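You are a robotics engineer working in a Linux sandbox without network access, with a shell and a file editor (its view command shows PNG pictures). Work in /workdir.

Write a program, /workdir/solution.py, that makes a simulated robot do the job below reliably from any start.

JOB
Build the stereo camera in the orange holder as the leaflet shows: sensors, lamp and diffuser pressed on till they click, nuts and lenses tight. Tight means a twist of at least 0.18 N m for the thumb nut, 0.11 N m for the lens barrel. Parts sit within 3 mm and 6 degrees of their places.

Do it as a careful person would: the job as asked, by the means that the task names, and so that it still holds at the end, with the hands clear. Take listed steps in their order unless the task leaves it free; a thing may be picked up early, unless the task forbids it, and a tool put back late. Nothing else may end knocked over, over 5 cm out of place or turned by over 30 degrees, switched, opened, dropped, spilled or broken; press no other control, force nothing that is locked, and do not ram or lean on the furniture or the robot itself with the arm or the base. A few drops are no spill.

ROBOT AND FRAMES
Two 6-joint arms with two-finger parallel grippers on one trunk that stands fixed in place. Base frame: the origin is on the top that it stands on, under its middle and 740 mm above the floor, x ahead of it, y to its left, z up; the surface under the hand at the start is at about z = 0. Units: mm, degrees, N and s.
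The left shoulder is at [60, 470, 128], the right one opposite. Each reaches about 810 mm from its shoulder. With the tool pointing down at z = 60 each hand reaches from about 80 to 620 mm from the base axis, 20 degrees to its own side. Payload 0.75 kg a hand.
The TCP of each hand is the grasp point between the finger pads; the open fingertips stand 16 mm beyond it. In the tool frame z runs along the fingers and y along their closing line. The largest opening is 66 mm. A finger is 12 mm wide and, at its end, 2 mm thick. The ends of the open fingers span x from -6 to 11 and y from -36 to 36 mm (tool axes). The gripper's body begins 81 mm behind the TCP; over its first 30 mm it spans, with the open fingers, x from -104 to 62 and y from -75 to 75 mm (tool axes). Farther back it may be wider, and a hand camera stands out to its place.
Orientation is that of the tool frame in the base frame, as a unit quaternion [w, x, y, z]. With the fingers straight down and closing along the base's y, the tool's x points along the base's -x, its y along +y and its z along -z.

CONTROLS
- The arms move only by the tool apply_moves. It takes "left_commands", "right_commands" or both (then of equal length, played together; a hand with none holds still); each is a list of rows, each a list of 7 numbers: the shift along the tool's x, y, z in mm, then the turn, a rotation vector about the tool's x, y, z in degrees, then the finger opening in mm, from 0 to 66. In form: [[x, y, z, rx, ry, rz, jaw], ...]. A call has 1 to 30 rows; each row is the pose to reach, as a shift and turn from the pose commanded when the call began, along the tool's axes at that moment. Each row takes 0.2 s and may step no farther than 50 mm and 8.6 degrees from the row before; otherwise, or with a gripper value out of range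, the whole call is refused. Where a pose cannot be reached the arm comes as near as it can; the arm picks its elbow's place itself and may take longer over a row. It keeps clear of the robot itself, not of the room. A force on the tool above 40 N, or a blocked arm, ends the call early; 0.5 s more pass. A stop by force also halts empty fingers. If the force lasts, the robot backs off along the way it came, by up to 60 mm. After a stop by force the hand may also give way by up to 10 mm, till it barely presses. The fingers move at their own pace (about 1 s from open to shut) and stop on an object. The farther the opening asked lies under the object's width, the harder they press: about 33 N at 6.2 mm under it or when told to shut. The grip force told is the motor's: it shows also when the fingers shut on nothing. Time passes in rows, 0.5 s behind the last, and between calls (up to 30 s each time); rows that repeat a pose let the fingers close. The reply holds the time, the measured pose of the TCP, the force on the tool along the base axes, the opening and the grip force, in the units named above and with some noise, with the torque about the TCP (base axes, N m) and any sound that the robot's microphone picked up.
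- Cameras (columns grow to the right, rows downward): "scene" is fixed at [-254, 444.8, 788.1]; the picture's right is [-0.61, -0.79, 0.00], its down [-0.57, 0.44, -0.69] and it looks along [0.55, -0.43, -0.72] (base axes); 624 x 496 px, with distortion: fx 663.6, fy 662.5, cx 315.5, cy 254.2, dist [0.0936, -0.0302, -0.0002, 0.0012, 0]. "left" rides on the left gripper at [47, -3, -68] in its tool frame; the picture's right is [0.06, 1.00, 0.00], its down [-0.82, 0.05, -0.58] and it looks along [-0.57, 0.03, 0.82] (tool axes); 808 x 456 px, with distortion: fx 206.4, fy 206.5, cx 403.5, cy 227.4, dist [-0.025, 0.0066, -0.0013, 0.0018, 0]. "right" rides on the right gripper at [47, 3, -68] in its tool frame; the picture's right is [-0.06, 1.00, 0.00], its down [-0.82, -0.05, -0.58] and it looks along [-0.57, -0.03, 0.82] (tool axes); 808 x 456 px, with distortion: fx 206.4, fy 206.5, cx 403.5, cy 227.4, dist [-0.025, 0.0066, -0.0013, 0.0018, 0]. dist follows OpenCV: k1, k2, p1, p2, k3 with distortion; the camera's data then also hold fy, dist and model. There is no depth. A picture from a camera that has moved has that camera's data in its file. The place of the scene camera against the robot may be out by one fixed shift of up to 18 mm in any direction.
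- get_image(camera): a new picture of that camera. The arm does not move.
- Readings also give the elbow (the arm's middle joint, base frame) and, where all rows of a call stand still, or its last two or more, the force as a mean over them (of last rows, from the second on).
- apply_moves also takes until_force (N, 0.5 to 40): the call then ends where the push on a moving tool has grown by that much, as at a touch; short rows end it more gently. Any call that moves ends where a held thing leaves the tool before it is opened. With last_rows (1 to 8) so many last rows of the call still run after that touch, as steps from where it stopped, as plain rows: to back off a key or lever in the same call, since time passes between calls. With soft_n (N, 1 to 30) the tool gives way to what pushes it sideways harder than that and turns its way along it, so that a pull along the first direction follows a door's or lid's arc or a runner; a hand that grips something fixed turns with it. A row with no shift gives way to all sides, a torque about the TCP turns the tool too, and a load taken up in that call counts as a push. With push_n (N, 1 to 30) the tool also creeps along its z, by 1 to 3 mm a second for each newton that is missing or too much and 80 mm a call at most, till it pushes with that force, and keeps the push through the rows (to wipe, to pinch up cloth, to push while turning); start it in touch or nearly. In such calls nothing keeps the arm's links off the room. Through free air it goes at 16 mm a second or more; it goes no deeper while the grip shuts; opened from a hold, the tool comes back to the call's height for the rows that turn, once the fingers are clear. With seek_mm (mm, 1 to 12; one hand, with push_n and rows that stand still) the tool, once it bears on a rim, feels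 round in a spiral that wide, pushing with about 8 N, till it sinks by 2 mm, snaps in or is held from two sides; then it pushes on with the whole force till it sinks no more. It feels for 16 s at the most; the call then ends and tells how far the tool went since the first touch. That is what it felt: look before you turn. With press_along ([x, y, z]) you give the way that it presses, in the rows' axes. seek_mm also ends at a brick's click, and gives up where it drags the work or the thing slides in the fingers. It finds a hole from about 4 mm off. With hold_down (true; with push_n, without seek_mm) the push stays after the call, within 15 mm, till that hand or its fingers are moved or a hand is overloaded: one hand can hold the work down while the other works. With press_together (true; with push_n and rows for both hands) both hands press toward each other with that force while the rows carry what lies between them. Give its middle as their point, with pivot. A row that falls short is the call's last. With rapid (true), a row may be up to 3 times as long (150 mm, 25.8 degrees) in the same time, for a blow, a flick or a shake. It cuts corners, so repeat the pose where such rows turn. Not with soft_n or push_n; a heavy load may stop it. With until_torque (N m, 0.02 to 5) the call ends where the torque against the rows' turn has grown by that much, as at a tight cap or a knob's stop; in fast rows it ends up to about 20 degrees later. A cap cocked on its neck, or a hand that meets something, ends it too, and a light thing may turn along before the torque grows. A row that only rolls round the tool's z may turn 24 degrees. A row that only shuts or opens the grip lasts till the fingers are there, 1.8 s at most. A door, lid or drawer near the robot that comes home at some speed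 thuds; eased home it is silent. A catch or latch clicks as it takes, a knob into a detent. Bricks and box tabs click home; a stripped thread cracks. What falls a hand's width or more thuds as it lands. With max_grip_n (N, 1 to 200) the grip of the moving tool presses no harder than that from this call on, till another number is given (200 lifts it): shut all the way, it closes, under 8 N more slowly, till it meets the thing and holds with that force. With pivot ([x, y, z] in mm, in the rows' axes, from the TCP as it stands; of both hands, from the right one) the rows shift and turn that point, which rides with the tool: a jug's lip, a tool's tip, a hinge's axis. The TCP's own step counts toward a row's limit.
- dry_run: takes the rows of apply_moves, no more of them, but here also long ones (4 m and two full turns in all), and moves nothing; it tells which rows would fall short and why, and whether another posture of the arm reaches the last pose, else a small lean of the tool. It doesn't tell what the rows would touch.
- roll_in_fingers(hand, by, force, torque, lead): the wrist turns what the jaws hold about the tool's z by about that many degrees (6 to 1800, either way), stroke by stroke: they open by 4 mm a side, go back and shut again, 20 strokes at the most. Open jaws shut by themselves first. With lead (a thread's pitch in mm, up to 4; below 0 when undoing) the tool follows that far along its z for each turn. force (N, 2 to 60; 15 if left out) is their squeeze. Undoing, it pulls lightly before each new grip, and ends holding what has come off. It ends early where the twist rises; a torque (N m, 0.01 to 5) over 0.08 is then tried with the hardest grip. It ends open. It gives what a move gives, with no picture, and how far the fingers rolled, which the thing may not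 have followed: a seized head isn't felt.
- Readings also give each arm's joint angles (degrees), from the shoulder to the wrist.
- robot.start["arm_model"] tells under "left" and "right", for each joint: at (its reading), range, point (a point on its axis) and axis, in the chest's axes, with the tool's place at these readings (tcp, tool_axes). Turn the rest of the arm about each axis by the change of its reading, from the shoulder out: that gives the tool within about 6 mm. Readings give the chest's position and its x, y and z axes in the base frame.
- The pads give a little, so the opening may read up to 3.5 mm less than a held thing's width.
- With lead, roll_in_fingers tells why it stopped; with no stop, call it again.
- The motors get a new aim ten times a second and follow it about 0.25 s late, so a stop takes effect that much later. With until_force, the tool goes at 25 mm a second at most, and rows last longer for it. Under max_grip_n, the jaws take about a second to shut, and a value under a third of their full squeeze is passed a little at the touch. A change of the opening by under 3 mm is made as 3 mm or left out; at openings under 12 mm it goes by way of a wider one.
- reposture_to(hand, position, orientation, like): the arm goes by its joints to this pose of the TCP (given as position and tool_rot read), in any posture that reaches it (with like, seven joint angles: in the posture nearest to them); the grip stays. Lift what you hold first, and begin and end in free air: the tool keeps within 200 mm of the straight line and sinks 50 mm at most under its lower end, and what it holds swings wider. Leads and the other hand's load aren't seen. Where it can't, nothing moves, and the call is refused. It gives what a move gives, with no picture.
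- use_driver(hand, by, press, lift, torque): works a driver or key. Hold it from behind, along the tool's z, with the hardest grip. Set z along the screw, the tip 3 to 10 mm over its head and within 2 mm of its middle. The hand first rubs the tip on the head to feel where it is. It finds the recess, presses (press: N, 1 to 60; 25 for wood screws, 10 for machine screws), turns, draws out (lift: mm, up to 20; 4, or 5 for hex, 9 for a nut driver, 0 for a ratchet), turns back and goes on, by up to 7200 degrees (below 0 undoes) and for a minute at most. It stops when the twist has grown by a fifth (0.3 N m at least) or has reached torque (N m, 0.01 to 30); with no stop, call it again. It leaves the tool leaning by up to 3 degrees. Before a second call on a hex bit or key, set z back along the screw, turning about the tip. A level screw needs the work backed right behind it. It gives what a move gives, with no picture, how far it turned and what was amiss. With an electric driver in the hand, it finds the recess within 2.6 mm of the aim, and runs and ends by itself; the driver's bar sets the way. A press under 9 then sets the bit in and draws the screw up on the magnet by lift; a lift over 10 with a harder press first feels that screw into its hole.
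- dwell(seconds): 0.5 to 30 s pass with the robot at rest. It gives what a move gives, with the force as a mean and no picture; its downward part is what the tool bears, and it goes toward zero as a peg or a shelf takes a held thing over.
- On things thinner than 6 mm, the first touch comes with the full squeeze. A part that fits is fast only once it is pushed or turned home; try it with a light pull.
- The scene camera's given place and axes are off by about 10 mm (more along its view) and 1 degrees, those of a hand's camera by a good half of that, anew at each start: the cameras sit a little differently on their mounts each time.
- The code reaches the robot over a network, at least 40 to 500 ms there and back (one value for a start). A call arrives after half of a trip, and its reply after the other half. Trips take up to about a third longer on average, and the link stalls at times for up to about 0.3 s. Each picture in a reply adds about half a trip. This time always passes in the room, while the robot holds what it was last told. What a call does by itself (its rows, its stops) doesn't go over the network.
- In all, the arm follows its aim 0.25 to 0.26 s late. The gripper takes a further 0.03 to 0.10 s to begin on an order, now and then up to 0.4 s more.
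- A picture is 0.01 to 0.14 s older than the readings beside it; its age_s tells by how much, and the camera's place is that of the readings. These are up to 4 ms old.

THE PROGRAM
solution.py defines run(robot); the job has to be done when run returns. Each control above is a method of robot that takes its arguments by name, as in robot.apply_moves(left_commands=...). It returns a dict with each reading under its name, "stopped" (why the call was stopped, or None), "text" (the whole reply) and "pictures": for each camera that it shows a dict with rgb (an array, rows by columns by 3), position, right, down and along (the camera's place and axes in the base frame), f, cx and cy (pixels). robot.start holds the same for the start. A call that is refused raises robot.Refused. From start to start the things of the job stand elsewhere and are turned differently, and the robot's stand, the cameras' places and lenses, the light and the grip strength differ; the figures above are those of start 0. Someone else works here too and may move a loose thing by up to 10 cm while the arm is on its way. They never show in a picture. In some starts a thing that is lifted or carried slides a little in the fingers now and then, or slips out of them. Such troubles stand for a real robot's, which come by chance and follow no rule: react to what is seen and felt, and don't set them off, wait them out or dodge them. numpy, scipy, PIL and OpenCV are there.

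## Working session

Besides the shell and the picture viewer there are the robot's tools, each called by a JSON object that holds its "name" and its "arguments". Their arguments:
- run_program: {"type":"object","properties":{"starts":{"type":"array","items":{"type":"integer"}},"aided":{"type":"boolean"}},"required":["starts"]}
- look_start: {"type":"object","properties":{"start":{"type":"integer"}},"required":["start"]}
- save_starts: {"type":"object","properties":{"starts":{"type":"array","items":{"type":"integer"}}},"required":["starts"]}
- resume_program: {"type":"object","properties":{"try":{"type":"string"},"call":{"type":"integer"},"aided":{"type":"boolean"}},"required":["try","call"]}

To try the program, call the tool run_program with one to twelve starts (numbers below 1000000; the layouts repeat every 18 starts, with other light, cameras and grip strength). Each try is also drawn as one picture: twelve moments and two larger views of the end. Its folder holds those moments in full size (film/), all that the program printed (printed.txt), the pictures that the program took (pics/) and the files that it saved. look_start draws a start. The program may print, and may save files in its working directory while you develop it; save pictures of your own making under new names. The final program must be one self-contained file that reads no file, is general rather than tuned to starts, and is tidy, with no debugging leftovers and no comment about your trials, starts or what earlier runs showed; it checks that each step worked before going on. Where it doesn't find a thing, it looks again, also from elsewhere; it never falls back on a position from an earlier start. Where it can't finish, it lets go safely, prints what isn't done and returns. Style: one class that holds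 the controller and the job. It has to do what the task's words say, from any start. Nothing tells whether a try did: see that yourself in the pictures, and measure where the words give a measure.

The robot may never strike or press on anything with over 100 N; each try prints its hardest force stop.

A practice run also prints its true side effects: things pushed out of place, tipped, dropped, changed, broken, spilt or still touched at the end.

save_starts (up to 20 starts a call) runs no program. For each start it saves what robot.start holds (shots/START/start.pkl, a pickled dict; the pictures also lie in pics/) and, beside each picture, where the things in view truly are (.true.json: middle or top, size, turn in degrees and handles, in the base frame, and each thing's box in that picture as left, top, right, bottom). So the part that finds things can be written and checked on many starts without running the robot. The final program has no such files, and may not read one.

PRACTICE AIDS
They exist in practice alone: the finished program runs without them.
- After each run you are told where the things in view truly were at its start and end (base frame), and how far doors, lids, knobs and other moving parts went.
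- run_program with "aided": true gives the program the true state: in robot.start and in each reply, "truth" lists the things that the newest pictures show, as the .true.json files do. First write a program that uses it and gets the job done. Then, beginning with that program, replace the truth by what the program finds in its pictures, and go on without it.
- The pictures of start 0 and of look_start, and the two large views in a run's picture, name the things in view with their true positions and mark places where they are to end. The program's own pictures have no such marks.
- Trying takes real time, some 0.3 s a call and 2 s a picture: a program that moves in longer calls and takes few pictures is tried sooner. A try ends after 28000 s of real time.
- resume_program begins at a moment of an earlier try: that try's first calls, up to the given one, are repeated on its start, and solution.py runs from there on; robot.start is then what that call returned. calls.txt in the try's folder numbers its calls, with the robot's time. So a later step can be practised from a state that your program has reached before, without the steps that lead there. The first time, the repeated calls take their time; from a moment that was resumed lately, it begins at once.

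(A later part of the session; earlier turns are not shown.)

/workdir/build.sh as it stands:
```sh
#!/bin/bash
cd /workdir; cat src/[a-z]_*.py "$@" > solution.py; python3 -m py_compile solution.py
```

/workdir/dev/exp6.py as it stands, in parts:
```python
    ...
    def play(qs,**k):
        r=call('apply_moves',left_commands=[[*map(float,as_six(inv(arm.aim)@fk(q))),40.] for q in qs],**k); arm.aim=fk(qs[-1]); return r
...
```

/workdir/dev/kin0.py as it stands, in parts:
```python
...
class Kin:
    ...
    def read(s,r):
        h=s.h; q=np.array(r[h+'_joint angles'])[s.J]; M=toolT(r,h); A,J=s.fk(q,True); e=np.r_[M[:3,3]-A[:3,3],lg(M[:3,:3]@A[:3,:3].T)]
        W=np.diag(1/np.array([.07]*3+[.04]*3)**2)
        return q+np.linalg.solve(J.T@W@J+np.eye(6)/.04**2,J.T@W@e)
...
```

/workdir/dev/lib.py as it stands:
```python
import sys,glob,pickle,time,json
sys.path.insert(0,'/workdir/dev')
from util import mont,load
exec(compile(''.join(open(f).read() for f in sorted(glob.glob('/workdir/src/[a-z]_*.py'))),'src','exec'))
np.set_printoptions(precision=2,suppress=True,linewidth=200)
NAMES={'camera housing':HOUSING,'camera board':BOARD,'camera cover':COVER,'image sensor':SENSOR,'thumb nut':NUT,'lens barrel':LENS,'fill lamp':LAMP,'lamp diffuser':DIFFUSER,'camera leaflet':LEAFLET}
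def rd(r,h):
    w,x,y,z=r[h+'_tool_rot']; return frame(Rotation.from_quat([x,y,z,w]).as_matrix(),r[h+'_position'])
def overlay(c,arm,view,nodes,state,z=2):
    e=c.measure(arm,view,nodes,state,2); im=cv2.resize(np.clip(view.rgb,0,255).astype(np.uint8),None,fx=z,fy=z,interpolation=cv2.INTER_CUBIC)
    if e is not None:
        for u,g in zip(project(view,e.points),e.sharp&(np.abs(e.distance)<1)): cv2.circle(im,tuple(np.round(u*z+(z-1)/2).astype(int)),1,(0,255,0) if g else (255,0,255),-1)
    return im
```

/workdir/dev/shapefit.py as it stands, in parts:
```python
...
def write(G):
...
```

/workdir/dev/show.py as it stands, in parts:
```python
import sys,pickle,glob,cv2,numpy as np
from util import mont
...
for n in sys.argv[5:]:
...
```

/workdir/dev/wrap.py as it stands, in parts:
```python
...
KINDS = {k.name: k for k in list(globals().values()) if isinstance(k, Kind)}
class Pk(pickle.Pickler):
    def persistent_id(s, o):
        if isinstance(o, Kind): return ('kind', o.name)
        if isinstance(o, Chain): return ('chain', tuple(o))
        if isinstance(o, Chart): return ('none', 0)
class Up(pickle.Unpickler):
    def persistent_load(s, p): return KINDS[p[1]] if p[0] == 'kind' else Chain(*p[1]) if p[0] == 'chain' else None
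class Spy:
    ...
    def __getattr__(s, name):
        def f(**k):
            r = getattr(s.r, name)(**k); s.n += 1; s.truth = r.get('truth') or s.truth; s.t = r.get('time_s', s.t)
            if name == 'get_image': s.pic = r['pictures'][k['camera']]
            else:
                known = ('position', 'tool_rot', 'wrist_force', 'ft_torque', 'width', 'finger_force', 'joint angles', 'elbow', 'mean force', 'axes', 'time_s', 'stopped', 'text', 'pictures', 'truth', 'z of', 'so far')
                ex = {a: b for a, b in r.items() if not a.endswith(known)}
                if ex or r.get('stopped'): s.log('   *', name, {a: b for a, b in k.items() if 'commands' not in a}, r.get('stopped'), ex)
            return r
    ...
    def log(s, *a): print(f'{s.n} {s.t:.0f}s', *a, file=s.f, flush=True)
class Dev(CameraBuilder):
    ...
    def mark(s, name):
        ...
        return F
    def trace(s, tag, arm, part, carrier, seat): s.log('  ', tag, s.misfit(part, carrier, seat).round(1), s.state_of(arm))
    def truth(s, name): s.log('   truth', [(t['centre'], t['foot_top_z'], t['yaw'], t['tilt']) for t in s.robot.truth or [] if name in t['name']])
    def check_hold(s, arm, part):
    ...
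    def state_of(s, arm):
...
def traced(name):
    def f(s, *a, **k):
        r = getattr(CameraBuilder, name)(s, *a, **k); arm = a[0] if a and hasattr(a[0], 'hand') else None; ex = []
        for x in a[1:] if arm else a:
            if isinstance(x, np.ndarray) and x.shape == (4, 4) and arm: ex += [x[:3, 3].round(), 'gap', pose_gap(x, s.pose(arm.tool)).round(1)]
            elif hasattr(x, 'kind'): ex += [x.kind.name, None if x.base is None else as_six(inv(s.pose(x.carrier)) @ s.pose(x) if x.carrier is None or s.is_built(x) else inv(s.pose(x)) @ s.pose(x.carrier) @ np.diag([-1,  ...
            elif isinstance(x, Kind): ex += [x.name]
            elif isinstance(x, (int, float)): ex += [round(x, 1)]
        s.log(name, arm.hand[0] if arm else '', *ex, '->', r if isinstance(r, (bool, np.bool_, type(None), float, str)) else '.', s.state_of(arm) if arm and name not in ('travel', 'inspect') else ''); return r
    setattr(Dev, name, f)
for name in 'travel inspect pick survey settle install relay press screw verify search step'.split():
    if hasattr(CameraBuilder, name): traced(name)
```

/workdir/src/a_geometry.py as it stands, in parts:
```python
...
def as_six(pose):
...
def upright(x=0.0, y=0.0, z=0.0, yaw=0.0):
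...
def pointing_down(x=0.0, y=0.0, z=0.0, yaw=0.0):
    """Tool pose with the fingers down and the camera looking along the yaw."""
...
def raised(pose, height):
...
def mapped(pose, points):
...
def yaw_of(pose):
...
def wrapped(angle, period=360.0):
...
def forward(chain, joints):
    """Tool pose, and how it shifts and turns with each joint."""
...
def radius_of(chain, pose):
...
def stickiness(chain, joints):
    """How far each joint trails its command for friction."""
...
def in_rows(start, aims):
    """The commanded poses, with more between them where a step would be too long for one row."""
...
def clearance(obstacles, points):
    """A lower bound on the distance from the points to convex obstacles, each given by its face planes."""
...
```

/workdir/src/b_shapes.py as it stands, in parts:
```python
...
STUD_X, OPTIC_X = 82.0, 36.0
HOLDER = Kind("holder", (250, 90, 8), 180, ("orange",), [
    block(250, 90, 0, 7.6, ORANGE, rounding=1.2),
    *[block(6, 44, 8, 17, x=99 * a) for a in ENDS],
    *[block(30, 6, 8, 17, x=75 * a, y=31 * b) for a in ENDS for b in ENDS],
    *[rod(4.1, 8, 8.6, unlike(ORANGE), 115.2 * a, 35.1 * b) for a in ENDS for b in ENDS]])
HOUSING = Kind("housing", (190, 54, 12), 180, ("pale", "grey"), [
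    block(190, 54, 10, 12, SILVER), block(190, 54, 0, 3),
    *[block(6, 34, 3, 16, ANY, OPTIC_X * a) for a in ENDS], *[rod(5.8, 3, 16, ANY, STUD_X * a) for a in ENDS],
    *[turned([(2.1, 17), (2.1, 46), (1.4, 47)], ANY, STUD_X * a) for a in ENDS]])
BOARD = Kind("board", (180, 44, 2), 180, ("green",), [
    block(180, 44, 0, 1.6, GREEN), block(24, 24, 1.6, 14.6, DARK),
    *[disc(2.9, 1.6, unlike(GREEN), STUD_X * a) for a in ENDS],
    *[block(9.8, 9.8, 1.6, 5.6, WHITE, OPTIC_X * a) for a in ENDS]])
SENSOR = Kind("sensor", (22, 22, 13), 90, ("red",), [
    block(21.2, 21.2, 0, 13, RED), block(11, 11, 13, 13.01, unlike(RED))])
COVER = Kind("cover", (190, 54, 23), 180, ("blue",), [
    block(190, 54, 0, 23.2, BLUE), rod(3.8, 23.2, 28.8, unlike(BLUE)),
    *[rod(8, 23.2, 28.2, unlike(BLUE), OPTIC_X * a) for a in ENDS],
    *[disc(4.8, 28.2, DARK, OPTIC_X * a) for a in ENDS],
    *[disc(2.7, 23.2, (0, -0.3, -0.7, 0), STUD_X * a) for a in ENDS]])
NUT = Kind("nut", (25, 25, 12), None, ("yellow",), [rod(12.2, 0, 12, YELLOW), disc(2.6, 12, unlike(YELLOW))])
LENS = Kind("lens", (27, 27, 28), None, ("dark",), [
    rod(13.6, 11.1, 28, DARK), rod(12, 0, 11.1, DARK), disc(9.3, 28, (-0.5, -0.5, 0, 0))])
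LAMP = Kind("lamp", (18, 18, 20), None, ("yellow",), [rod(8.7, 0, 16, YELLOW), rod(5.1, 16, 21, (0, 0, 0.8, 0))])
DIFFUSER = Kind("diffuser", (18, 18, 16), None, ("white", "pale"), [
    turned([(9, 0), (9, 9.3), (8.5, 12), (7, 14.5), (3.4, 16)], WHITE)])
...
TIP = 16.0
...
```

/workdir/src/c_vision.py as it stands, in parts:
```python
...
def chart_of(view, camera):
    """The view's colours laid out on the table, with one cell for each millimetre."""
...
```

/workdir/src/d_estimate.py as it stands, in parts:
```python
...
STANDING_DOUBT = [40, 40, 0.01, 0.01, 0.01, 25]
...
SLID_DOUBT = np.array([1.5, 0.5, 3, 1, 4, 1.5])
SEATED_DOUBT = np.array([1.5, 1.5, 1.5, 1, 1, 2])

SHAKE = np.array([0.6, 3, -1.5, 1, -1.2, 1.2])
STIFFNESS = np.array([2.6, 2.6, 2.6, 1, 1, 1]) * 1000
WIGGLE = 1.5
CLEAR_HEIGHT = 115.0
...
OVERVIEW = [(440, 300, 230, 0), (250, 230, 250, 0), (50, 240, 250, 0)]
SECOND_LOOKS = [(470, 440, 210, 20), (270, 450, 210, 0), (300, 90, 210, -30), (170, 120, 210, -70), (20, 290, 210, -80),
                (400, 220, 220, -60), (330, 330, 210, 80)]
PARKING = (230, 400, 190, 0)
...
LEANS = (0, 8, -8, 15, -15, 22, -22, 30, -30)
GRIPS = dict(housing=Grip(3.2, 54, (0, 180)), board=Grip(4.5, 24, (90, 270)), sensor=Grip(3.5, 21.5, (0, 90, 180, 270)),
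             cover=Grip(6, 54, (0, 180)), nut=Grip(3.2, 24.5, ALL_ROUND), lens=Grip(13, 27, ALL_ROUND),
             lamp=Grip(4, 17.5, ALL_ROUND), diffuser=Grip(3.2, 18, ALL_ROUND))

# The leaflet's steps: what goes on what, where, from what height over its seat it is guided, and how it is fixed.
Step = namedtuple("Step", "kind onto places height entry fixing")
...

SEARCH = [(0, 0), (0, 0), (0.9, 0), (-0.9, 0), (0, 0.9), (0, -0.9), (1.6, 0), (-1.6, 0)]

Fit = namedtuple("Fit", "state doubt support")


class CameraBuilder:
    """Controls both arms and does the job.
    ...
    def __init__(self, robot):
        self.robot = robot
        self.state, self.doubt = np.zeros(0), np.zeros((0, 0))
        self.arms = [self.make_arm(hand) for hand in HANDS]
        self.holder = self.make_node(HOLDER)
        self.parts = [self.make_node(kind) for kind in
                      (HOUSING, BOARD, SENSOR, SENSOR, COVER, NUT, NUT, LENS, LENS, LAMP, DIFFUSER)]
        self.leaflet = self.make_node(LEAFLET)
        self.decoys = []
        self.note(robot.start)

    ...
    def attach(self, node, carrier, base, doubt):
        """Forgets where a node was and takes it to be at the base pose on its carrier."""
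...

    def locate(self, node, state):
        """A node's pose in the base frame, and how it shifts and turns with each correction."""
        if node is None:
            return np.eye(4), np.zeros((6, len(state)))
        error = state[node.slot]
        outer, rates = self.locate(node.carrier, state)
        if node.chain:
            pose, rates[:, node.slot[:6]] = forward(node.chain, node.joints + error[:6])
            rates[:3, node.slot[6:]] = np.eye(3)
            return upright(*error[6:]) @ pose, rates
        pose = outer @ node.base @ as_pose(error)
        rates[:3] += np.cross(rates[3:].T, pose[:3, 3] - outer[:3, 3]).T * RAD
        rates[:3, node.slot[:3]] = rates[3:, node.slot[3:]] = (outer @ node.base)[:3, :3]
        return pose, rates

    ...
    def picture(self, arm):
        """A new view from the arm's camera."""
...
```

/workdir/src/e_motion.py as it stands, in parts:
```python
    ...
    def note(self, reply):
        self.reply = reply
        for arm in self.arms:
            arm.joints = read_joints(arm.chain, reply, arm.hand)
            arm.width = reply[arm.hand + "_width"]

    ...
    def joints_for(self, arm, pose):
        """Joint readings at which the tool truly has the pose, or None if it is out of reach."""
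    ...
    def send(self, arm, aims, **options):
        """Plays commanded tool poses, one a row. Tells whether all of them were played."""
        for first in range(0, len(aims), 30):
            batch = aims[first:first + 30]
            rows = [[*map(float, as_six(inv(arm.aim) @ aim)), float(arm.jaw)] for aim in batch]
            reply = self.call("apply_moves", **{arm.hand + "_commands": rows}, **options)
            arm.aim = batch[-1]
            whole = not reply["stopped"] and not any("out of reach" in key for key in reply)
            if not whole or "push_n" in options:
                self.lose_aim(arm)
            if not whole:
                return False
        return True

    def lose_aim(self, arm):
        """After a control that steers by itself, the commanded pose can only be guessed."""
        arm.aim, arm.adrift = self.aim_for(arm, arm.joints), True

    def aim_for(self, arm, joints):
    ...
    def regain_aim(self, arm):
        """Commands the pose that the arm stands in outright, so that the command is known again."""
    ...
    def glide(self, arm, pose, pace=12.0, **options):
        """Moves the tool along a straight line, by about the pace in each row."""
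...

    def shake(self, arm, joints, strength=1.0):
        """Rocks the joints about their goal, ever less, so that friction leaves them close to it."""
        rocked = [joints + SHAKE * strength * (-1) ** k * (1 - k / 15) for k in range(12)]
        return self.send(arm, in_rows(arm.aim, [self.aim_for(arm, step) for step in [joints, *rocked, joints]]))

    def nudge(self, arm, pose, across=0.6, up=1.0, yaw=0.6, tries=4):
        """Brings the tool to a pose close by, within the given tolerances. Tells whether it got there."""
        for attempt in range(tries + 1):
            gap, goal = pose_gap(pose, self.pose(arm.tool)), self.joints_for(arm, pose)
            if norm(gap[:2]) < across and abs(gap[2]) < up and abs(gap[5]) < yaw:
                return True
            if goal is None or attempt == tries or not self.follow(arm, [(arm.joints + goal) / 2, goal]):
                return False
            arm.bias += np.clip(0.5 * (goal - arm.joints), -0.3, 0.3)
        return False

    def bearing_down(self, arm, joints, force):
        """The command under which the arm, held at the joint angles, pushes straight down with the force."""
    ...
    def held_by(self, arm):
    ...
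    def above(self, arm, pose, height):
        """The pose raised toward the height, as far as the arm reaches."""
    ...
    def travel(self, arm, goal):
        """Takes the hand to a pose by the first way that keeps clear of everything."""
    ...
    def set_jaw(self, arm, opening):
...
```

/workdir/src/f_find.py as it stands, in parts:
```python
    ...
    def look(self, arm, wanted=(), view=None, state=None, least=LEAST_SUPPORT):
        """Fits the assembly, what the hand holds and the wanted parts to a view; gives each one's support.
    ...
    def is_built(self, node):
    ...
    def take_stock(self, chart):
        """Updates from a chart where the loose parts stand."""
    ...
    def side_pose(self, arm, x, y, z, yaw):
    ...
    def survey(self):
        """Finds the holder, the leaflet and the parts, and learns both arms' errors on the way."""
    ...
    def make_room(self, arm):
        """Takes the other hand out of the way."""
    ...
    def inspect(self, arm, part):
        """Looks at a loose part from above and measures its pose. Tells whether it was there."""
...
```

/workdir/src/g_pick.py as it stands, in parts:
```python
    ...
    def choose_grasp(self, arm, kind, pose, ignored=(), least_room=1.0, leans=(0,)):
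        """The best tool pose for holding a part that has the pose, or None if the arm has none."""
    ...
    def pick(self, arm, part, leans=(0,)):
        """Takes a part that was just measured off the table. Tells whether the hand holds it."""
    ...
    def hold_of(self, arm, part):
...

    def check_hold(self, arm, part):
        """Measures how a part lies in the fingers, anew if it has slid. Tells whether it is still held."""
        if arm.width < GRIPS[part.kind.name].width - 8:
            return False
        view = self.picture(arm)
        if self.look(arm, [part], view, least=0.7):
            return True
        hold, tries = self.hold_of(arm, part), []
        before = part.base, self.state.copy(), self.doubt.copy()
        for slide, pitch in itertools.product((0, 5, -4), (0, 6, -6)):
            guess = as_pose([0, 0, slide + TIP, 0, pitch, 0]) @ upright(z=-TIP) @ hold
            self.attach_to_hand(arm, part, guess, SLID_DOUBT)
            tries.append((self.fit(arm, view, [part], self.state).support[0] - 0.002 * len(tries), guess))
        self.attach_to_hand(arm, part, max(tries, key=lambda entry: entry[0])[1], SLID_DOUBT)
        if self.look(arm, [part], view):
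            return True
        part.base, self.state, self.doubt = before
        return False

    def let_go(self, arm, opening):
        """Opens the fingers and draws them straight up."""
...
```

```bash
cd /workdir/dev
python3 show.py 022_start0 204,40,400,340 1.5 3 378 382 403 424 427 431; cat shapefit.py
```

```text
"""Refines every number in the kinds' definitions that is marked in FREE, from logged fits."""
from lib import *
import re,copy
TEMPLATE='''HOLDER = Kind("holder", (250, 90, 8), 180, ("orange",), [
    block(250, {hW}, 0, {hH}, ORANGE, rounding={hr}),
    *[block(6, 44, 8, 14, x=99 * a) for a in ENDS],
    *[block(30, 6, 8, 14, x=75 * a, y=31 * b) for a in ENDS for b in ENDS],
    *[rod({hsr}, 8, {hsz}, unlike(ORANGE), {hsx} * a, {hsy} * b) for a in ENDS for b in ENDS]])
HOUSING = Kind("housing", (190, 54, 12), 180, ("pale", "grey"), [
    block({gL}, {gW}, 9.5, {gH}, SILVER, rounding=1), block(188, 52, 0, 10),
    *[turned([({gsr}, 14), ({gsr}, {gsz} - 1), ({gsr} - 0.7, {gsz})], ANY, STUD_X * a) for a in ENDS]])
BOARD = Kind("board", (180, 44, 2), 180, ("green",), [
    block({bL}, {bW}, 0, {bH}, GREEN), block({bsl}, {bsw}, {bH}, {bsz}, DARK),
    *[disc({bhr}, {bH}, unlike(GREEN), {bhx} * a) for a in ENDS],
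    *[block({bpw}, {bpw}, {bH}, {bpz}, WHITE, {bpx} * a) for a in ENDS]])
SENSOR = Kind("sensor", (22, 22, 13), 90, ("red",), [
    block({sW}, {sW}, 0, {sH}, RED), block({sc}, {sc}, {sH}, {sH} + 0.01, unlike(RED))])
COVER = Kind("cover", (190, 54, 23), 180, ("blue",), [
    block({cL}, {cW}, 0, {cH}, BLUE), rod({cpr}, {cH}, {cpz}, unlike(BLUE)),
    *[rod({cbr}, {cH}, {cbz}, unlike(BLUE), {cbx} * a) for a in ENDS],
    *[disc({cbi}, {cbz}, DARK, {cbx} * a) for a in ENDS],
    *[disc({chr}, {cH}, (0, -0.3, -0.7), {chx} * a) for a in ENDS]])
NUT = Kind("nut", (25, 25, 12), None, ("yellow",), [rod({nr}, 0, {nH}, YELLOW), disc({ni}, {nH}, unlike(YELLOW))])
LENS = Kind("lens", (27, 27, 28), None, ("dark",), [
    rod({lr}, {lz}, {lH}, DARK), rod({lr2}, 0, {lz}, DARK), disc({li}, {lH}, (-0.5, -0.5, 0))])
LAMP = Kind("lamp", (18, 18, 20), None, ("yellow",), [rod({ar}, 0, {aH}, YELLOW), rod({ar2}, {aH}, {aH2}, (0, 0, 0.8))])
DIFFUSER = Kind("diffuser", (18, 18, 16), None, ("white", "pale"), [
    turned([({dr}, 0), ({dr}, {dz1}), ({dr2}, 12), ({dr3}, 14.5), ({dr4}, {dH})], WHITE)])
'''
G0=dict(hW=90,hH=8,hr=2,hsr=4.2,hsz=8.9,hsx=115,hsy=35,gL=190,gW=54,gH=12.5,gsr=2.3,gsz=47,bL=180,bW=43.8,bH=1.5,bsl=24,bsw=24,bsz=14.5,bhr=2.95,bhx=82,bpw=9.8,bpz=5.2,bpx=36,
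 sW=21.5,sH=12.8,sc=11,cL=190,cW=54,cH=22.6,cpr=3.85,cpz=29,cbr=8.1,cbz=27.6,cbx=36,cbi=4.8,chr=2.7,chx=82,nr=12.4,nH=12,ni=2.5,lr=13.55,lz=10.5,lH=28,lr2=11.8,li=9.45,ar=8.7,aH=16,ar2=5.1,aH2=21,dr=9,dz1=9,dr2=8.3,dr3=6.4,dr4=3.4,dH=16)
def kinds(G):
    env=dict(globals()); exec(TEMPLATE.format(**G),env); return {k.name:k for k in env.values() if isinstance(k,Kind)}
def refine(G,records,c,tight={},slack=(.4,.2)):
    """records: (view, [(name, pose in camera)...])"""
    keys=list(G); K=kinds(G); KD={k:kinds({**G,k:G[k]+.02}) for k in keys}; n=len(keys); H=np.zeros((n,n)); b=np.zeros(n); res={}
    cor=lambda p:np.vstack([p.starts,p.ends])
    for view,items in records:
        for name,pose in items:
            rows=[];ds=[];ws=[];gs=[]
            for j,piece in enumerate(K[name].solids):
                if not piece.colour: continue
                P,N=outline(piece,pose); ok=(P[:,2]>15)&(np.abs(P[:,0])<2.1*P[:,2])&in_sight(view,project(view,P))&(norm(P,axis=1)<260)
                for n2,p2 in items:
                    for q in K[n2].solids: ok[ok]=~hidden_by(q,p2,P[ok])
                if ok.sum()<3: continue
                P,N=P[ok],N[ok]; sl=edge_slopes(view,P,N); d,st=find_edges(view,P,N,np.tile(np.float32(piece.colour),(len(P),1)),2.5); nl=sl@pose[:3,:3]; h0=(nl@cor(piece).T).max(1)
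                J=np.stack([((nl@cor(KD[k][name].solids[j]).T).max(1)-h0)/.02 if k[0]==PRE[name] else 0*h0 for k in keys],1)
                rows.append(np.hstack([J,edge_rates(P-pose[:3,3],sl)])); ds.append(d); ws.append((st>5)*min(.6,10/len(P))); res.setdefault((name,j if j<1 or name in('sensor','nut','lens','lamp') else piece.colour),[]).append(np.where(st>5,d,9))
            if not rows: continue
            A=np.vstack(rows); d=np.hstack(ds); w=np.hstack(ws)*trust(d,.6); M=A.T@(A*w[:,None]); g=A.T@(w*d)
            S=inv(M[n:,n:]+np.diag(1/np.repeat(slack,3)**2)); H+=M[:n,:n]-M[:n,n:]@S@M[n:,:n]; b+=g[:n]-M[:n,n:]@S@g[n:]
    pr=np.array([1/tight.get(k,1.)**2 for k in keys]); step=np.linalg.solve(H+np.diag(pr),b+pr*np.array([G0[k]-G[k] for k in keys]))
    return {k:round(G[k]+s,2) for k,s in zip(keys,step)},dict(zip(keys,np.sqrt(np.diag(inv(H+np.diag(pr)))))),{k:np.hstack(v) for k,v in res.items()}
PRE=dict(holder='h',housing='g',board='b',sensor='s',cover='c',nut='n',lens='l',lamp='a',diffuser='d')
def write(G):
    s=open('/workdir/src/b_shapes.py').read(); a=s.index('HOLDER = Kind'); b=s.index('LEAFLET = Kind')
    open('/workdir/src/b_shapes.py','w').write(s[:a]+TEMPLATE.format(**{k:f'{round(v,1):g}' for k,v in G.items()})+s[b:])
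if __name__=='__main__':
    D=load(4); S=D['shots']; KIND=dict(housing=0,board=1,sensor=2,cover=4,nut=5,lens=7,lamp=9,diff=10); G=dict(G0)
    for it in range(5):
        c=CameraBuilder(SimpleNamespace(start=D['start'])); K=kinds(G); rec=[]; sup=[]
        for i in [20,21,22,23,24,12,13,14,15,16,17,18,19,11,6,7,8,9,10,45,46,47,*range(31,43)]:
            s=S[i]; arm=c.arms[s['cam']=='right']; c.note(s['read']); v=c.view_of(arm,s); node=c.holder if s['tag']=='holder' else c.parts[KIND[s['tag']]]; st=None
            if node.base is None or i==45:
                f=sightings(chart_of(v,c.pose(arm.camera)),node.kind); f=sorted([x for x in f if x.score>.6],key=lambda x:norm(x.pose[:2,3]-c.pose(arm.tool)[:2,3]))
                if i==45: st=c.state.copy(); g=as_six(inv(node.base)@f[0].pose); st[node.slot]=[g[0],g[1],0,0,0,wrapped(g[5],180)]
                else: c.attach(node,None,f[0].pose,STANDING_DOUBT); node.kind=K[node.kind.name]
            nodes=[node]+[n for n in [c.holder]+c.parts if n.base is not None and n is not node and norm(c.pose(n)[:2,3]-c.pose(arm.tool)[:2,3])<250]
            F=c.fit(arm,v,nodes,c.state.copy() if st is None else st); c.state,c.doubt=F.state,F.doubt; sup.append(F.support[0])
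            rec.append((v,[(n.kind.name,inv(c.pose(arm.camera))@c.pose(n)) for n,q in zip(nodes,F.support) if q>.4]))
        G,sd,res=refine(G,rec,c,dict(sH=.3,nH=.3,lH=.3,gsz=.5,cpz=.5)); print(it,np.array(sup))
    print(', '.join(f'{k}={G[k]}({sd[k]:.1f})' for k in G)); print(*[f'{k[0]}{k[1]} {np.median(v[v<9]):.2f}/{np.median(np.abs(v)):.2f}' for k,v in res.items()],sep='; '); write(G); pickle.dump(G,open('/workdir/dev/G.pkl','wb'))
```

View /workdir/v/a.png

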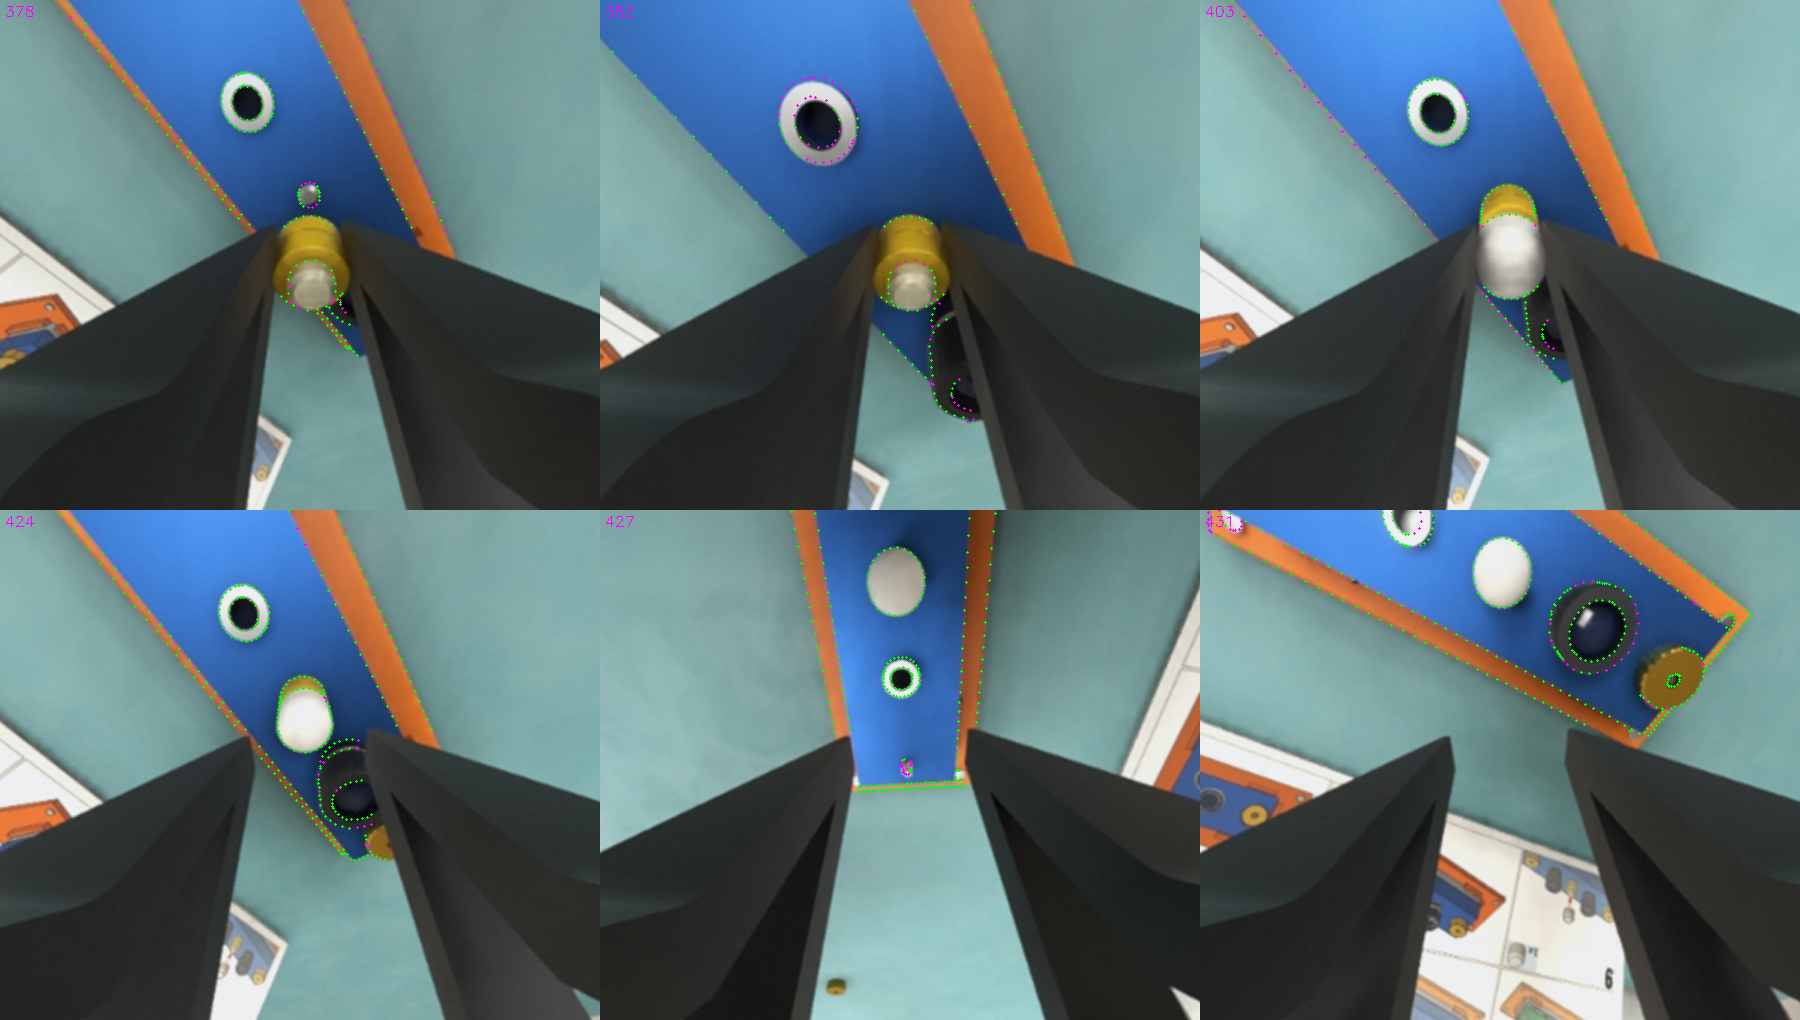

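```bash
cd /workdir; python3 - <<'E'
p='src/d_estimate.py'; s=open(p).read()
a=s.index('SEATED_DOUBT ='); b=s.index('STIFFNESS =')
s=s[:a]+'''RELEASED_DOUBT = np.array([1.5, 1.5, 1.5, 1, 1, 2])
SEATED_DOUBT = np.array([0.5, 0.5, 0.15, 0.1, 0.1, 0.4])
THREAD_DOUBT = np.array([0.25, 0.25, 0.8, 0.5, 0.5, 0.01])
PLAY = dict(housing=[0.6, 0.6, 0, 0, 0, 0.3], board=[0.4, 0.4, 0, 0, 0, 0.2], cover=[0.3, 0.3, 0, 0, 0, 0.15])

'''+s[b:]
a=s.index("# The leaflet's steps"); b=s.index('SEARCH =')
s=s[:a]+'''# The leaflet's steps: what goes on what, where, from what height over its seat it is guided, at what
# height its catch or thread begins, and the twist in N m that makes it tight.
Step = namedtuple("Step", "kind onto places height entry fixing catch twist", defaults=(0, 0))
STEPS = [Step(HOUSING, HOLDER, (0,), 8, 9, "lay"),
         Step(BOARD, HOUSING, (0,), 16, 31, "lay"),
         Step(SENSOR, BOARD, (OPTIC_X, -OPTIC_X), 1.6, 4, "click", 1.2),
         Step(COVER, HOUSING, (0,), 14.3, 32.7, "lay"),
         Step(NUT, COVER, (STUD_X, -STUD_X), 23.2, 9.5, "screw", 4.6, 0.18),
         Step(LENS, COVER, (OPTIC_X, -OPTIC_X), 23.2, 5, "screw", 2.5, 0.11),
         Step(LAMP, COVER, (0,), 23.2, 5.6, "click", 2.4),
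         Step(DIFFUSER, LAMP, (0,), 16, 5, "click", 1.5)]
PITCH = 0.8
STROKE = 85.0
ATTEMPTS = 10

'''+s[b:]
s=s.replace("""        self.decoys = []
""","""        self.decoys, self.clicks = [], 0
""")
s=s.replace('''    def locate(self, node, state):''','''    def stir(self):
        """Allows for a touch having shifted the built parts within their play."""
        for part in self.parts:
            if self.is_built(part):
                self.doubt[part.slot, part.slot] += np.square(PLAY.get(part.kind.name, 0))

    def locate(self, node, state):''')
open(p,'w').write(s)

p='src/e_motion.py'; s=open(p).read()
a=s.index('    def shake('); b=s.index('    def nudge(')
s=s[:a]+s[b:]
s=s.replace("""        self.reply = reply
""","""        self.reply = reply
        self.clicks += "snap" in str(reply.get("heard"))
""")
s=s.replace('''            if not whole or "push_n" in options:
                self.lose_aim(arm)
            if not whole:
                return False
        return True

    def lose_aim(self, arm):
        """After a control that steers by itself, the commanded pose can only be guessed."""
        arm.aim, arm.adrift = self.aim_for(arm, arm.joints), True
''','''            if not whole:
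                arm.aim, arm.adrift = forward(arm.chain, arm.joints)[0], True
                return False
        return True
''')
s=s.replace('''            whole = not reply["stopped"] and not any("out of reach" in key for key in reply)
            if not whole:
''','''            if reply["stopped"] or any("out of reach" in key for key in reply):
''')
s=s.replace('''"""Plays commanded tool poses, one a row. Tells whether all of them were played."""''','''"""Plays commanded tool poses, one a row. Tells whether all of them were played.

        A stop puts the command about where the arm stands.
        """''')
open(p,'w').write(s)
E
cat > src/h_place.py <<'E'

    # -------------------------------------------------------------------------- setting a part on

    def seat_for(self, arm, part, carrier, spot):
        """How the held part is best turned on a spot of its carrier; None if the arm can't set it there."""
        grasp = self.choose_grasp(arm, part.kind, self.pose(carrier) @ spot, [part])
        if grasp is None:
            return None
        yaw = yaw_of(inv(self.pose(carrier) @ spot) @ grasp @ self.hold_of(arm, part))
        return spot @ upright(yaw=yaw - wrapped(yaw, part.kind.period or 1))

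    def goal_for(self, job, rise):
        """The tool's pose at which the held part is right over its seat."""
        return raised(self.pose(job.carrier) @ job.seat, rise) @ inv(self.hold_of(job.arm, job.part))

    def misfit(self, job):
        """The part's pose as seen from its seat."""
        return inv(self.pose(job.carrier) @ job.seat) @ self.pose(job.part)

    def height_over(self, job):
        """How far the higher end of the part is over its seat."""
        pose = self.misfit(job)
        return pose[2, 3] + abs(pose[2, 0]) * min(job.part.kind.size[0] / 2, STUD_X)

    def bear_down(self, arm, force):
        """Pushes straight down with the force, then eases off. Gives the force that was read."""
        joints = arm.joints
        sinking = np.linalg.solve(forward(arm.chain, joints)[1], [0, 0, -1, 0, 0, 0])
        lead = stickiness(arm.chain, joints) * np.sign(sinking) * [0, 1, 1, 0, 1, 0]
        shares = [*np.arange(3, force, 4), force, force, force]
        whole = self.send(arm, in_rows(arm.aim, [self.bearing_down(arm, joints + lead, share) for share in shares]))
        felt = self.reply[arm.hand + "_wrist_force"][2] if whole else np.inf
        self.send(arm, in_rows(arm.aim, [self.bearing_down(arm, arm.joints, 1)]))
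        self.stir()
        return felt

    def wiggle_down(self, arm, pose, twisting):
        """Lowers the tool to a pose and circles it there from the wrist, so that what has caught slips in."""
        start, goal = arm.joints, self.joints_for(arm, pose)
        if goal is None:
            return
        lead = stickiness(arm.chain, goal) * np.sign(goal - start) * [0, 1, 1, 0, 1, 0]
        path = [start + (goal - start) * k / 7 + lead for k in range(1, 8)]
        for k, size in enumerate([*np.linspace(0.6, WIGGLE, 16), 0.8 * WIGGLE, 0.6 * WIGGLE, 0.4 * WIGGLE, 0.2 * WIGGLE, 0]):
            circling = np.array([0, 0, 0, np.cos(1.15 * k), np.sin(1.15 * k), twisting * 0.7 * np.sin(1.7 * k)])
            path.append(goal + lead * [0, 1, 1, 0, 0, 0] + size * circling)
        self.send(arm, in_rows(arm.aim, [self.aim_for(arm, joints) for joints in path]))
        self.stir()

    def lower(self, job):
        """Brings the held part over its seat and down into its guides, trying round about if it catches on them."""
        arm, part, entry, clicks = job.arm, job.part, job.step.entry, self.clicks
        is_long = part.kind.size[0] > 50
        for offset in SEARCH:
            aimed = job._replace(seat=job.seat @ upright(*offset))
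            self.glide(arm, self.goal_for(aimed, entry + 5), pace=5)
            if not self.check_hold(arm, part):
                return False
            self.nudge(arm, self.goal_for(aimed, entry + 4.5), across=0.55, up=2.5, yaw=0.35 if is_long else 1.5, tries=3)
            self.wiggle_down(arm, self.goal_for(aimed, max(entry - 10, -2)), is_long)
            held = self.check_hold(arm, part)
            if self.clicks > clicks or held and self.height_over(job) < max(entry - 4, (entry + job.step.catch) / 2):
                return True
        return False

    def free_spots(self, part, arms):
        """Clear places on the table at which each of the arms can hold the part, the nearest first."""
        length, width, _ = part.kind.size
        body = np.array([[x, y, 4] for x in np.linspace(-length / 2, length / 2, 13) for y in (-width / 2, 0, width / 2)])
        obstacles, spots = self.obstacles([part]), []
        for x, y, yaw in itertools.product(range(60, 440, 15), range(-300, 301, 15), range(0, 180, 30) if length > width else [0]):
            spot = upright(x, y, 0, yaw)
            stretch = max(radius_of(arm.chain, spot) for arm in arms)
            room = clearance(obstacles, mapped(spot, body)) if 300 < stretch < 575 and norm([x, y]) > 165 else 0
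            if room > 6:
                spots.append((stretch - 2 * min(room, 30), spot))
        for _, spot in sorted(spots, key=lambda entry: entry[0]):
            if all(self.choose_grasp(arm, part.kind, spot, [part], 2.5) is not None for arm in arms):
                yield spot

    def put_down(self, arm):
        """Stands what the hand holds on a clear place of the table, for both arms to reach if there is one."""
        part = self.held_by(arm)
        for spot in itertools.chain(self.free_spots(part, self.arms), self.free_spots(part, [arm])):
            job = Job(arm, part, None, self.seat_for(arm, part, None, spot), None)
            if self.travel(arm, self.goal_for(job, 35)) or not self.holds(arm):
                break
        else:
            return
        self.check_hold(arm, part)
        if self.holds(arm):
            self.glide(arm, self.goal_for(job, -1.5), pace=4)
            self.bear_down(arm, 4)
        self.leave_behind(arm)

    def leave_behind(self, arm):
        """Lets go of a part, or of where it was, and takes it to stand on the table below."""
        part = self.held_by(arm)
        place = self.pose(part)
        self.attach(part, None, upright(*place[:2, 3], 0, yaw_of(place)), STANDING_DOUBT)
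        self.let_go(arm, GRIPS[part.kind.name].width + 14)
E
cat > src/i_fix.py <<'E'

    # ----------------------------------------------------------------------------- fixing a part

    def lay(self, job):
        """Takes a part that is in its guides down to its seat. Tells whether it got there."""
        for _ in range(3):
            self.glide(job.arm, self.goal_for(job, -1), pace=3)
            self.bear_down(job.arm, 4)
            if not self.check_hold(job.arm, job.part):
                return False
            if self.height_over(job) < 2.5:
                return True
            self.wiggle_down(job.arm, self.goal_for(job, -2), True)
        return False

    def press(self, job, clicks):
        """Presses a part that is on its plug, ever harder, till it clicks. Tells whether it did."""
        for force in (5, 9, 12, 15, 18):
            if self.clicks > clicks or self.bear_down(job.arm, force) > 33:
                break
        return self.clicks > clicks

    def roll(self, arm, angle, **options):
        """Rolls the wrist clockwise by the angle. Tells whether it went all the way."""
        count = int(abs(angle) / 22) + 1
        return self.send(arm, [arm.aim @ upright(yaw=angle * k / count) for k in range(1, count + 1)], **options)

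    def room_to_roll(self, arm):
        """How far the wrist is from the end of a clockwise stroke."""
        return STROKE + arm.joints[5] * arm.chain.axes[5, 2]

    def twist_on(self, arm):
        return self.reply[arm.hand + "_ft_torque"][2]

    def grip_anew(self, job, room):
        """Opens, rolls back till there is the room to roll, and grips a part on its thread in line with it."""
        arm, part, grip = job.arm, job.part, GRIPS[job.part.kind.name]
        self.set_jaw(arm, grip.width + 9)
        if arm.adrift:
            self.regain_aim(arm)
        self.roll(arm, max(self.room_to_roll(arm) - room, -170))
        self.stir()
        self.doubt[part.slot[2], part.slot[2]] += 0.3 ** 2
        self.look(arm)
        axis = self.pose(job.carrier) @ job.seat
        rise = np.clip(self.misfit(job)[2, 3], 0, job.step.entry)
        grasp = axis @ pointing_down(0, 0, rise + grip.tips + TIP, yaw_of(inv(axis) @ self.pose(arm.tool)))
        self.nudge(arm, grasp, across=0.9, up=1.4, yaw=5, tries=3)
        self.set_jaw(arm, 0)
        return abs(arm.width - grip.width) < 3.5

    def run_down(self, job):
        """One stroke, with a light push. Gives the angle turned and whether the part still turned freely."""
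        arm, room = job.arm, self.room_to_roll(job.arm)
        self.send(arm, in_rows(arm.aim, [self.bearing_down(arm, arm.joints, 4)]))
        free = self.roll(arm, min(room, 170), until_torque=0.1)
        angle = room - self.room_to_roll(arm)
        job.part.base = raised(job.part.base, -min(PITCH * angle / 360, max(self.misfit(job)[2, 3], 0)))
        return angle, free

    def tighten(self, job, idle):
        """Gives a short twist from a new grip; gives the torque that the part withstood."""
        arm = job.arm
        if not self.grip_anew(job, STROKE):
            return 0.0
        self.send(arm, in_rows(arm.aim, [self.bearing_down(arm, arm.joints, 4)]))
        readings = []
        for _ in range(3):
            self.roll(arm, 6)
            readings.append(self.twist_on(arm) - idle)
        return np.median(readings)

    def screw(self, job):
        """Turns a part that sits on its thread down, stroke by stroke. Tells whether it ends tight."""
        arm, step = job.arm, job.step
        self.attach(job.part, job.carrier, raised(job.seat, step.catch), THREAD_DOUBT)
        idle, twists, turned = [], [], 0.0
        while turned < 2 * 360 * step.catch / PITCH + 720 and len(twists) < 6:
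            angle, free = self.run_down(job)
            turned += max(angle, 30)
            if free:
                idle.append(self.twist_on(arm))
            else:
                twists.append(self.tighten(job, np.median(idle or [0.05])))
                if twists[-1] > 1.25 * step.twist or len(twists) > 2 and np.mean(twists[-2:]) > step.twist:
                    return True
            if not self.grip_anew(job, 2 * STROKE):
                return False
        return False
E
cat > src/j_job.py <<'E'

    # ------------------------------------------------------------------------------- the whole job

    def search(self, kind):
        """Looks over the table from more and more places till a part of the kind turns up."""
        for stop, arm in itertools.product([*OVERVIEW, *SECOND_LOOKS], self.arms):
            if self.loose(kind):
                return
            self.make_room(arm)
            if self.travel(arm, self.side_pose(arm, *stop)):
                view = self.picture(arm)
                self.take_stock(chart_of(view, self.pose(arm.camera)))
        self.decoys.clear()

    def loose(self, kind):
        return [part for part in self.parts if part.kind is kind and part.carrier is None and part.base is not None]

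    def can_take(self, arm, part, leans=(0,)):
        return self.choose_grasp(arm, part.kind, self.pose(part), [part], leans=leans) is not None

    def fetch(self, arm, part, leans=(0,)):
        self.make_room(arm)
        arm.jaw = 66
        return self.inspect(arm, part) and self.pick(arm, part, leans)

    def bring_near(self, part):
        """Moves a part to where both arms can take it straight from above."""
        arms = sorted(self.arms, key=lambda arm: radius_of(arm.chain, self.pose(part)))
        arm = next((arm for arm in arms if self.can_take(arm, part, LEANS)), arms[0])
        if self.fetch(arm, part, LEANS):
            self.put_down(arm)

    def release(self, job):
        """Lets go of a part on its seat and looks whether it stays there."""
        arm, part = job.arm, job.part
        self.attach(part, job.carrier, job.seat @ self.misfit(job), RELEASED_DOUBT)
        self.let_go(arm, GRIPS[part.kind.name].width + 12)
        self.stir()
        self.look(arm)
        x, y, *_, yaw = as_six(self.misfit(job))
        self.attach(part, job.carrier, job.seat @ upright(*np.clip([x, y], -1, 1), 0, np.clip(yaw, -3, 3)), SEATED_DOUBT)
        return True

    def install(self, arm, part, step, carrier, spot):
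        """Takes the held part to its place and fixes it there. Tells whether it did."""
        if not self.check_hold(arm, part):
            return False
        job, clicks = Job(arm, part, carrier, self.seat_for(arm, part, carrier, spot), step), self.clicks
        if job.seat is None or not self.travel(arm, self.goal_for(job, step.entry + 25)):
            return False
        if not self.check_hold(arm, part) or not self.lower(job):
            return False
        if step.fixing == "lay":
            fixed = self.lay(job)
        else:
            fixed = self.press(job, clicks) if step.fixing == "click" else self.screw(job)
        return fixed and self.release(job)

    def carry_out(self, step, place):
        """Gets one part of a step into its place, trying anew after each mishap. Tells whether it did."""
        carrier = next(node for node in [self.holder, *self.parts] if node.kind is step.onto)
        spot = upright(place, 0, step.height)
        for _ in range(ATTEMPTS):
            self.search(step.kind)
            target = self.pose(carrier) @ spot
            arms = [arm for arm in self.arms if self.choose_grasp(arm, step.kind, target) is not None]
            options = list(itertools.product(arms, self.loose(step.kind)))
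            if not options:
                continue
            arm, part = min(options, key=lambda option: radius_of(option[0].chain, target) - 150 * self.can_take(*option))
            if not self.can_take(arm, part):
                self.bring_near(part)
            elif self.fetch(arm, part) and self.install(arm, part, step, carrier, spot):
                return True
            self.empty_hands()
        return False

    def empty_hands(self):
        for arm in self.arms:
            if self.held_by(arm) and self.holds(arm):
                self.glide(arm, self.above(arm, self.pose(arm.tool), CLEAR_HEIGHT), pace=6)
                self.put_down(arm)
            elif self.held_by(arm):
                self.leave_behind(arm)

    def build(self):
        """Does the leaflet's steps in their order, clears the hands away and says how it went."""
        left = [(step, place) for step in STEPS for place in step.places]
        if self.survey():
            while left and self.carry_out(*left[0]):
                left.pop(0)
        for arm in self.arms:
            self.travel(arm, self.side_pose(arm, *PARKING))
        print("Not done: " + ", ".join(step.kind.name for step, _ in left) if left else "The camera is built.")
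E
python3 - <<'E'
p='/workdir/src/d_estimate.py'; s=open(p).read()
s=s.replace('''Fit = namedtuple("Fit", "state doubt support")''','''Fit = namedtuple("Fit", "state doubt support")
Job = namedtuple("Job", "arm part carrier seat step")''')
open(p,'w').write(s)
p='/workdir/src/g_pick.py'; s=open(p).read()
s=s.replace('''    def check_hold(self, arm, part):''','''    def holds(self, arm):
        """Whether the fingers are still shut on the part that they took."""
        return arm.width > GRIPS[self.held_by(arm).kind.name].width - 8

    def check_hold(self, arm, part):''').replace("if arm.width < GRIPS[part.kind.name].width - 8:","if not self.holds(arm):")
open(p,'w').write(s)

p='/workdir/dev/wrap.py'; s=open(p).read()
s=s.replace("        if isinstance(o, Chart): return ('none', 0)","        if isinstance(o, Chart): return ('none', 0)\n        if isinstance(o, Step): return ('step', STEPS.index(o))")
s=s.replace("return KINDS[p[1]] if p[0] == 'kind' else","return KINDS[p[1]] if p[0] == 'kind' else STEPS[p[1]] if p[0] == 'step' else")
s=s.replace("""    def trace(s, tag, arm, part, carrier, seat): s.log('  ', tag, s.misfit(part, carrier, seat).round(1), s.state_of(arm))
""","""    def trace(s, tag, job=None):
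        job = job or s.job; s.log('  ', tag, as_six(s.misfit(job)).round(1), s.state_of(job.arm))
    def wiggle_down(s, *a): s.trace('hover'); CameraBuilder.wiggle_down(s, *a); s.trace('wiggled')
    def lower(s, job):
        s.job = job; s.mark('high ' + job.part.kind.name); r = CameraBuilder.lower(s, job); s.trace(f'lowered {r}'); s.truth(job.part.kind.name); return r
    def carry_out(s, step, place):
        s.task = [(t, p) for t in STEPS for p in t.places].index((step, place)); s.mark(f'task {s.task} {step.kind.name}'); return CameraBuilder.carry_out(s, step, place)
    def release(s, job):
        s.trace('release'); r = CameraBuilder.release(s, job); s.truth(job.part.kind.name); return r
    def run_down(s, job):
        r = CameraBuilder.run_down(s, job); s.log('  stroke', round(r[0]), r[1], s.twist_on(job.arm), 'h', s.misfit(job)[2, 3].round(1), 'tool', (inv(s.pose(job.carrier) @ job.seat) @ s.pose(job.arm.tool))[:3, 3].round(1), s.state_of(job.arm)); return r
    def tighten(s, job, idle):
        r = CameraBuilder.tighten(s, job, idle); s.log('  tighten', round(r, 3), 'idle', round(idle, 3), s.state_of(job.arm)); s.truth(job.part.kind.name); return r
""")
s=s.replace("""s.log('   truth', [(t['centre'], t['foot_top_z'], t['yaw'], t['tilt']) for t in s.robot.truth or [] if name in t['name']])""","""s.robot.truth and s.log('   truth', *[f"{t['centre'][:2]}z{t['foot_top_z'][0]} {t['yaw']} t{t['tilt']}".replace('.0', '') for t in s.robot.truth if name in t['name']])""")
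s=s.replace("""s.log('   *', name, {a: b for a, b in k.items() if 'commands' not in a}, r.get('stopped'), ex)""","""s.log('   *', name, (r.get('stopped') or '')[:110], {a: b for a, b in ex.items() if 'stopped' not in a and 'allow' not in a})""")
s=s.replace("'so far')","'so far', 'z of', 'travel')").replace("if ex or r.get('stopped')","if [a for a in ex if 'allow' not in a] or r.get('stopped')")
s=s.replace("for name in 'travel inspect pick survey settle install relay press screw verify search step'.split():","for name in 'travel inspect pick survey install bring_near put_down leave_behind lay press screw bear_down'.split():")
s=s.replace("            elif hasattr(x, 'kind'):","            elif isinstance(x, (Job, Step)): pass\n            elif hasattr(x, 'kind'):")
s=s.replace("isinstance(r, (bool, np.bool_, type(None), float, str))","isinstance(r, (bool, np.bool_, type(None), float, str, int))")
open(p,'w').write(s)
E
cat > dev/full.py <<'E'
def run(robot):
    Dev(robot).build()
E
./build.sh dev/wrap.py dev/full.py
```

```text
(no output)
```

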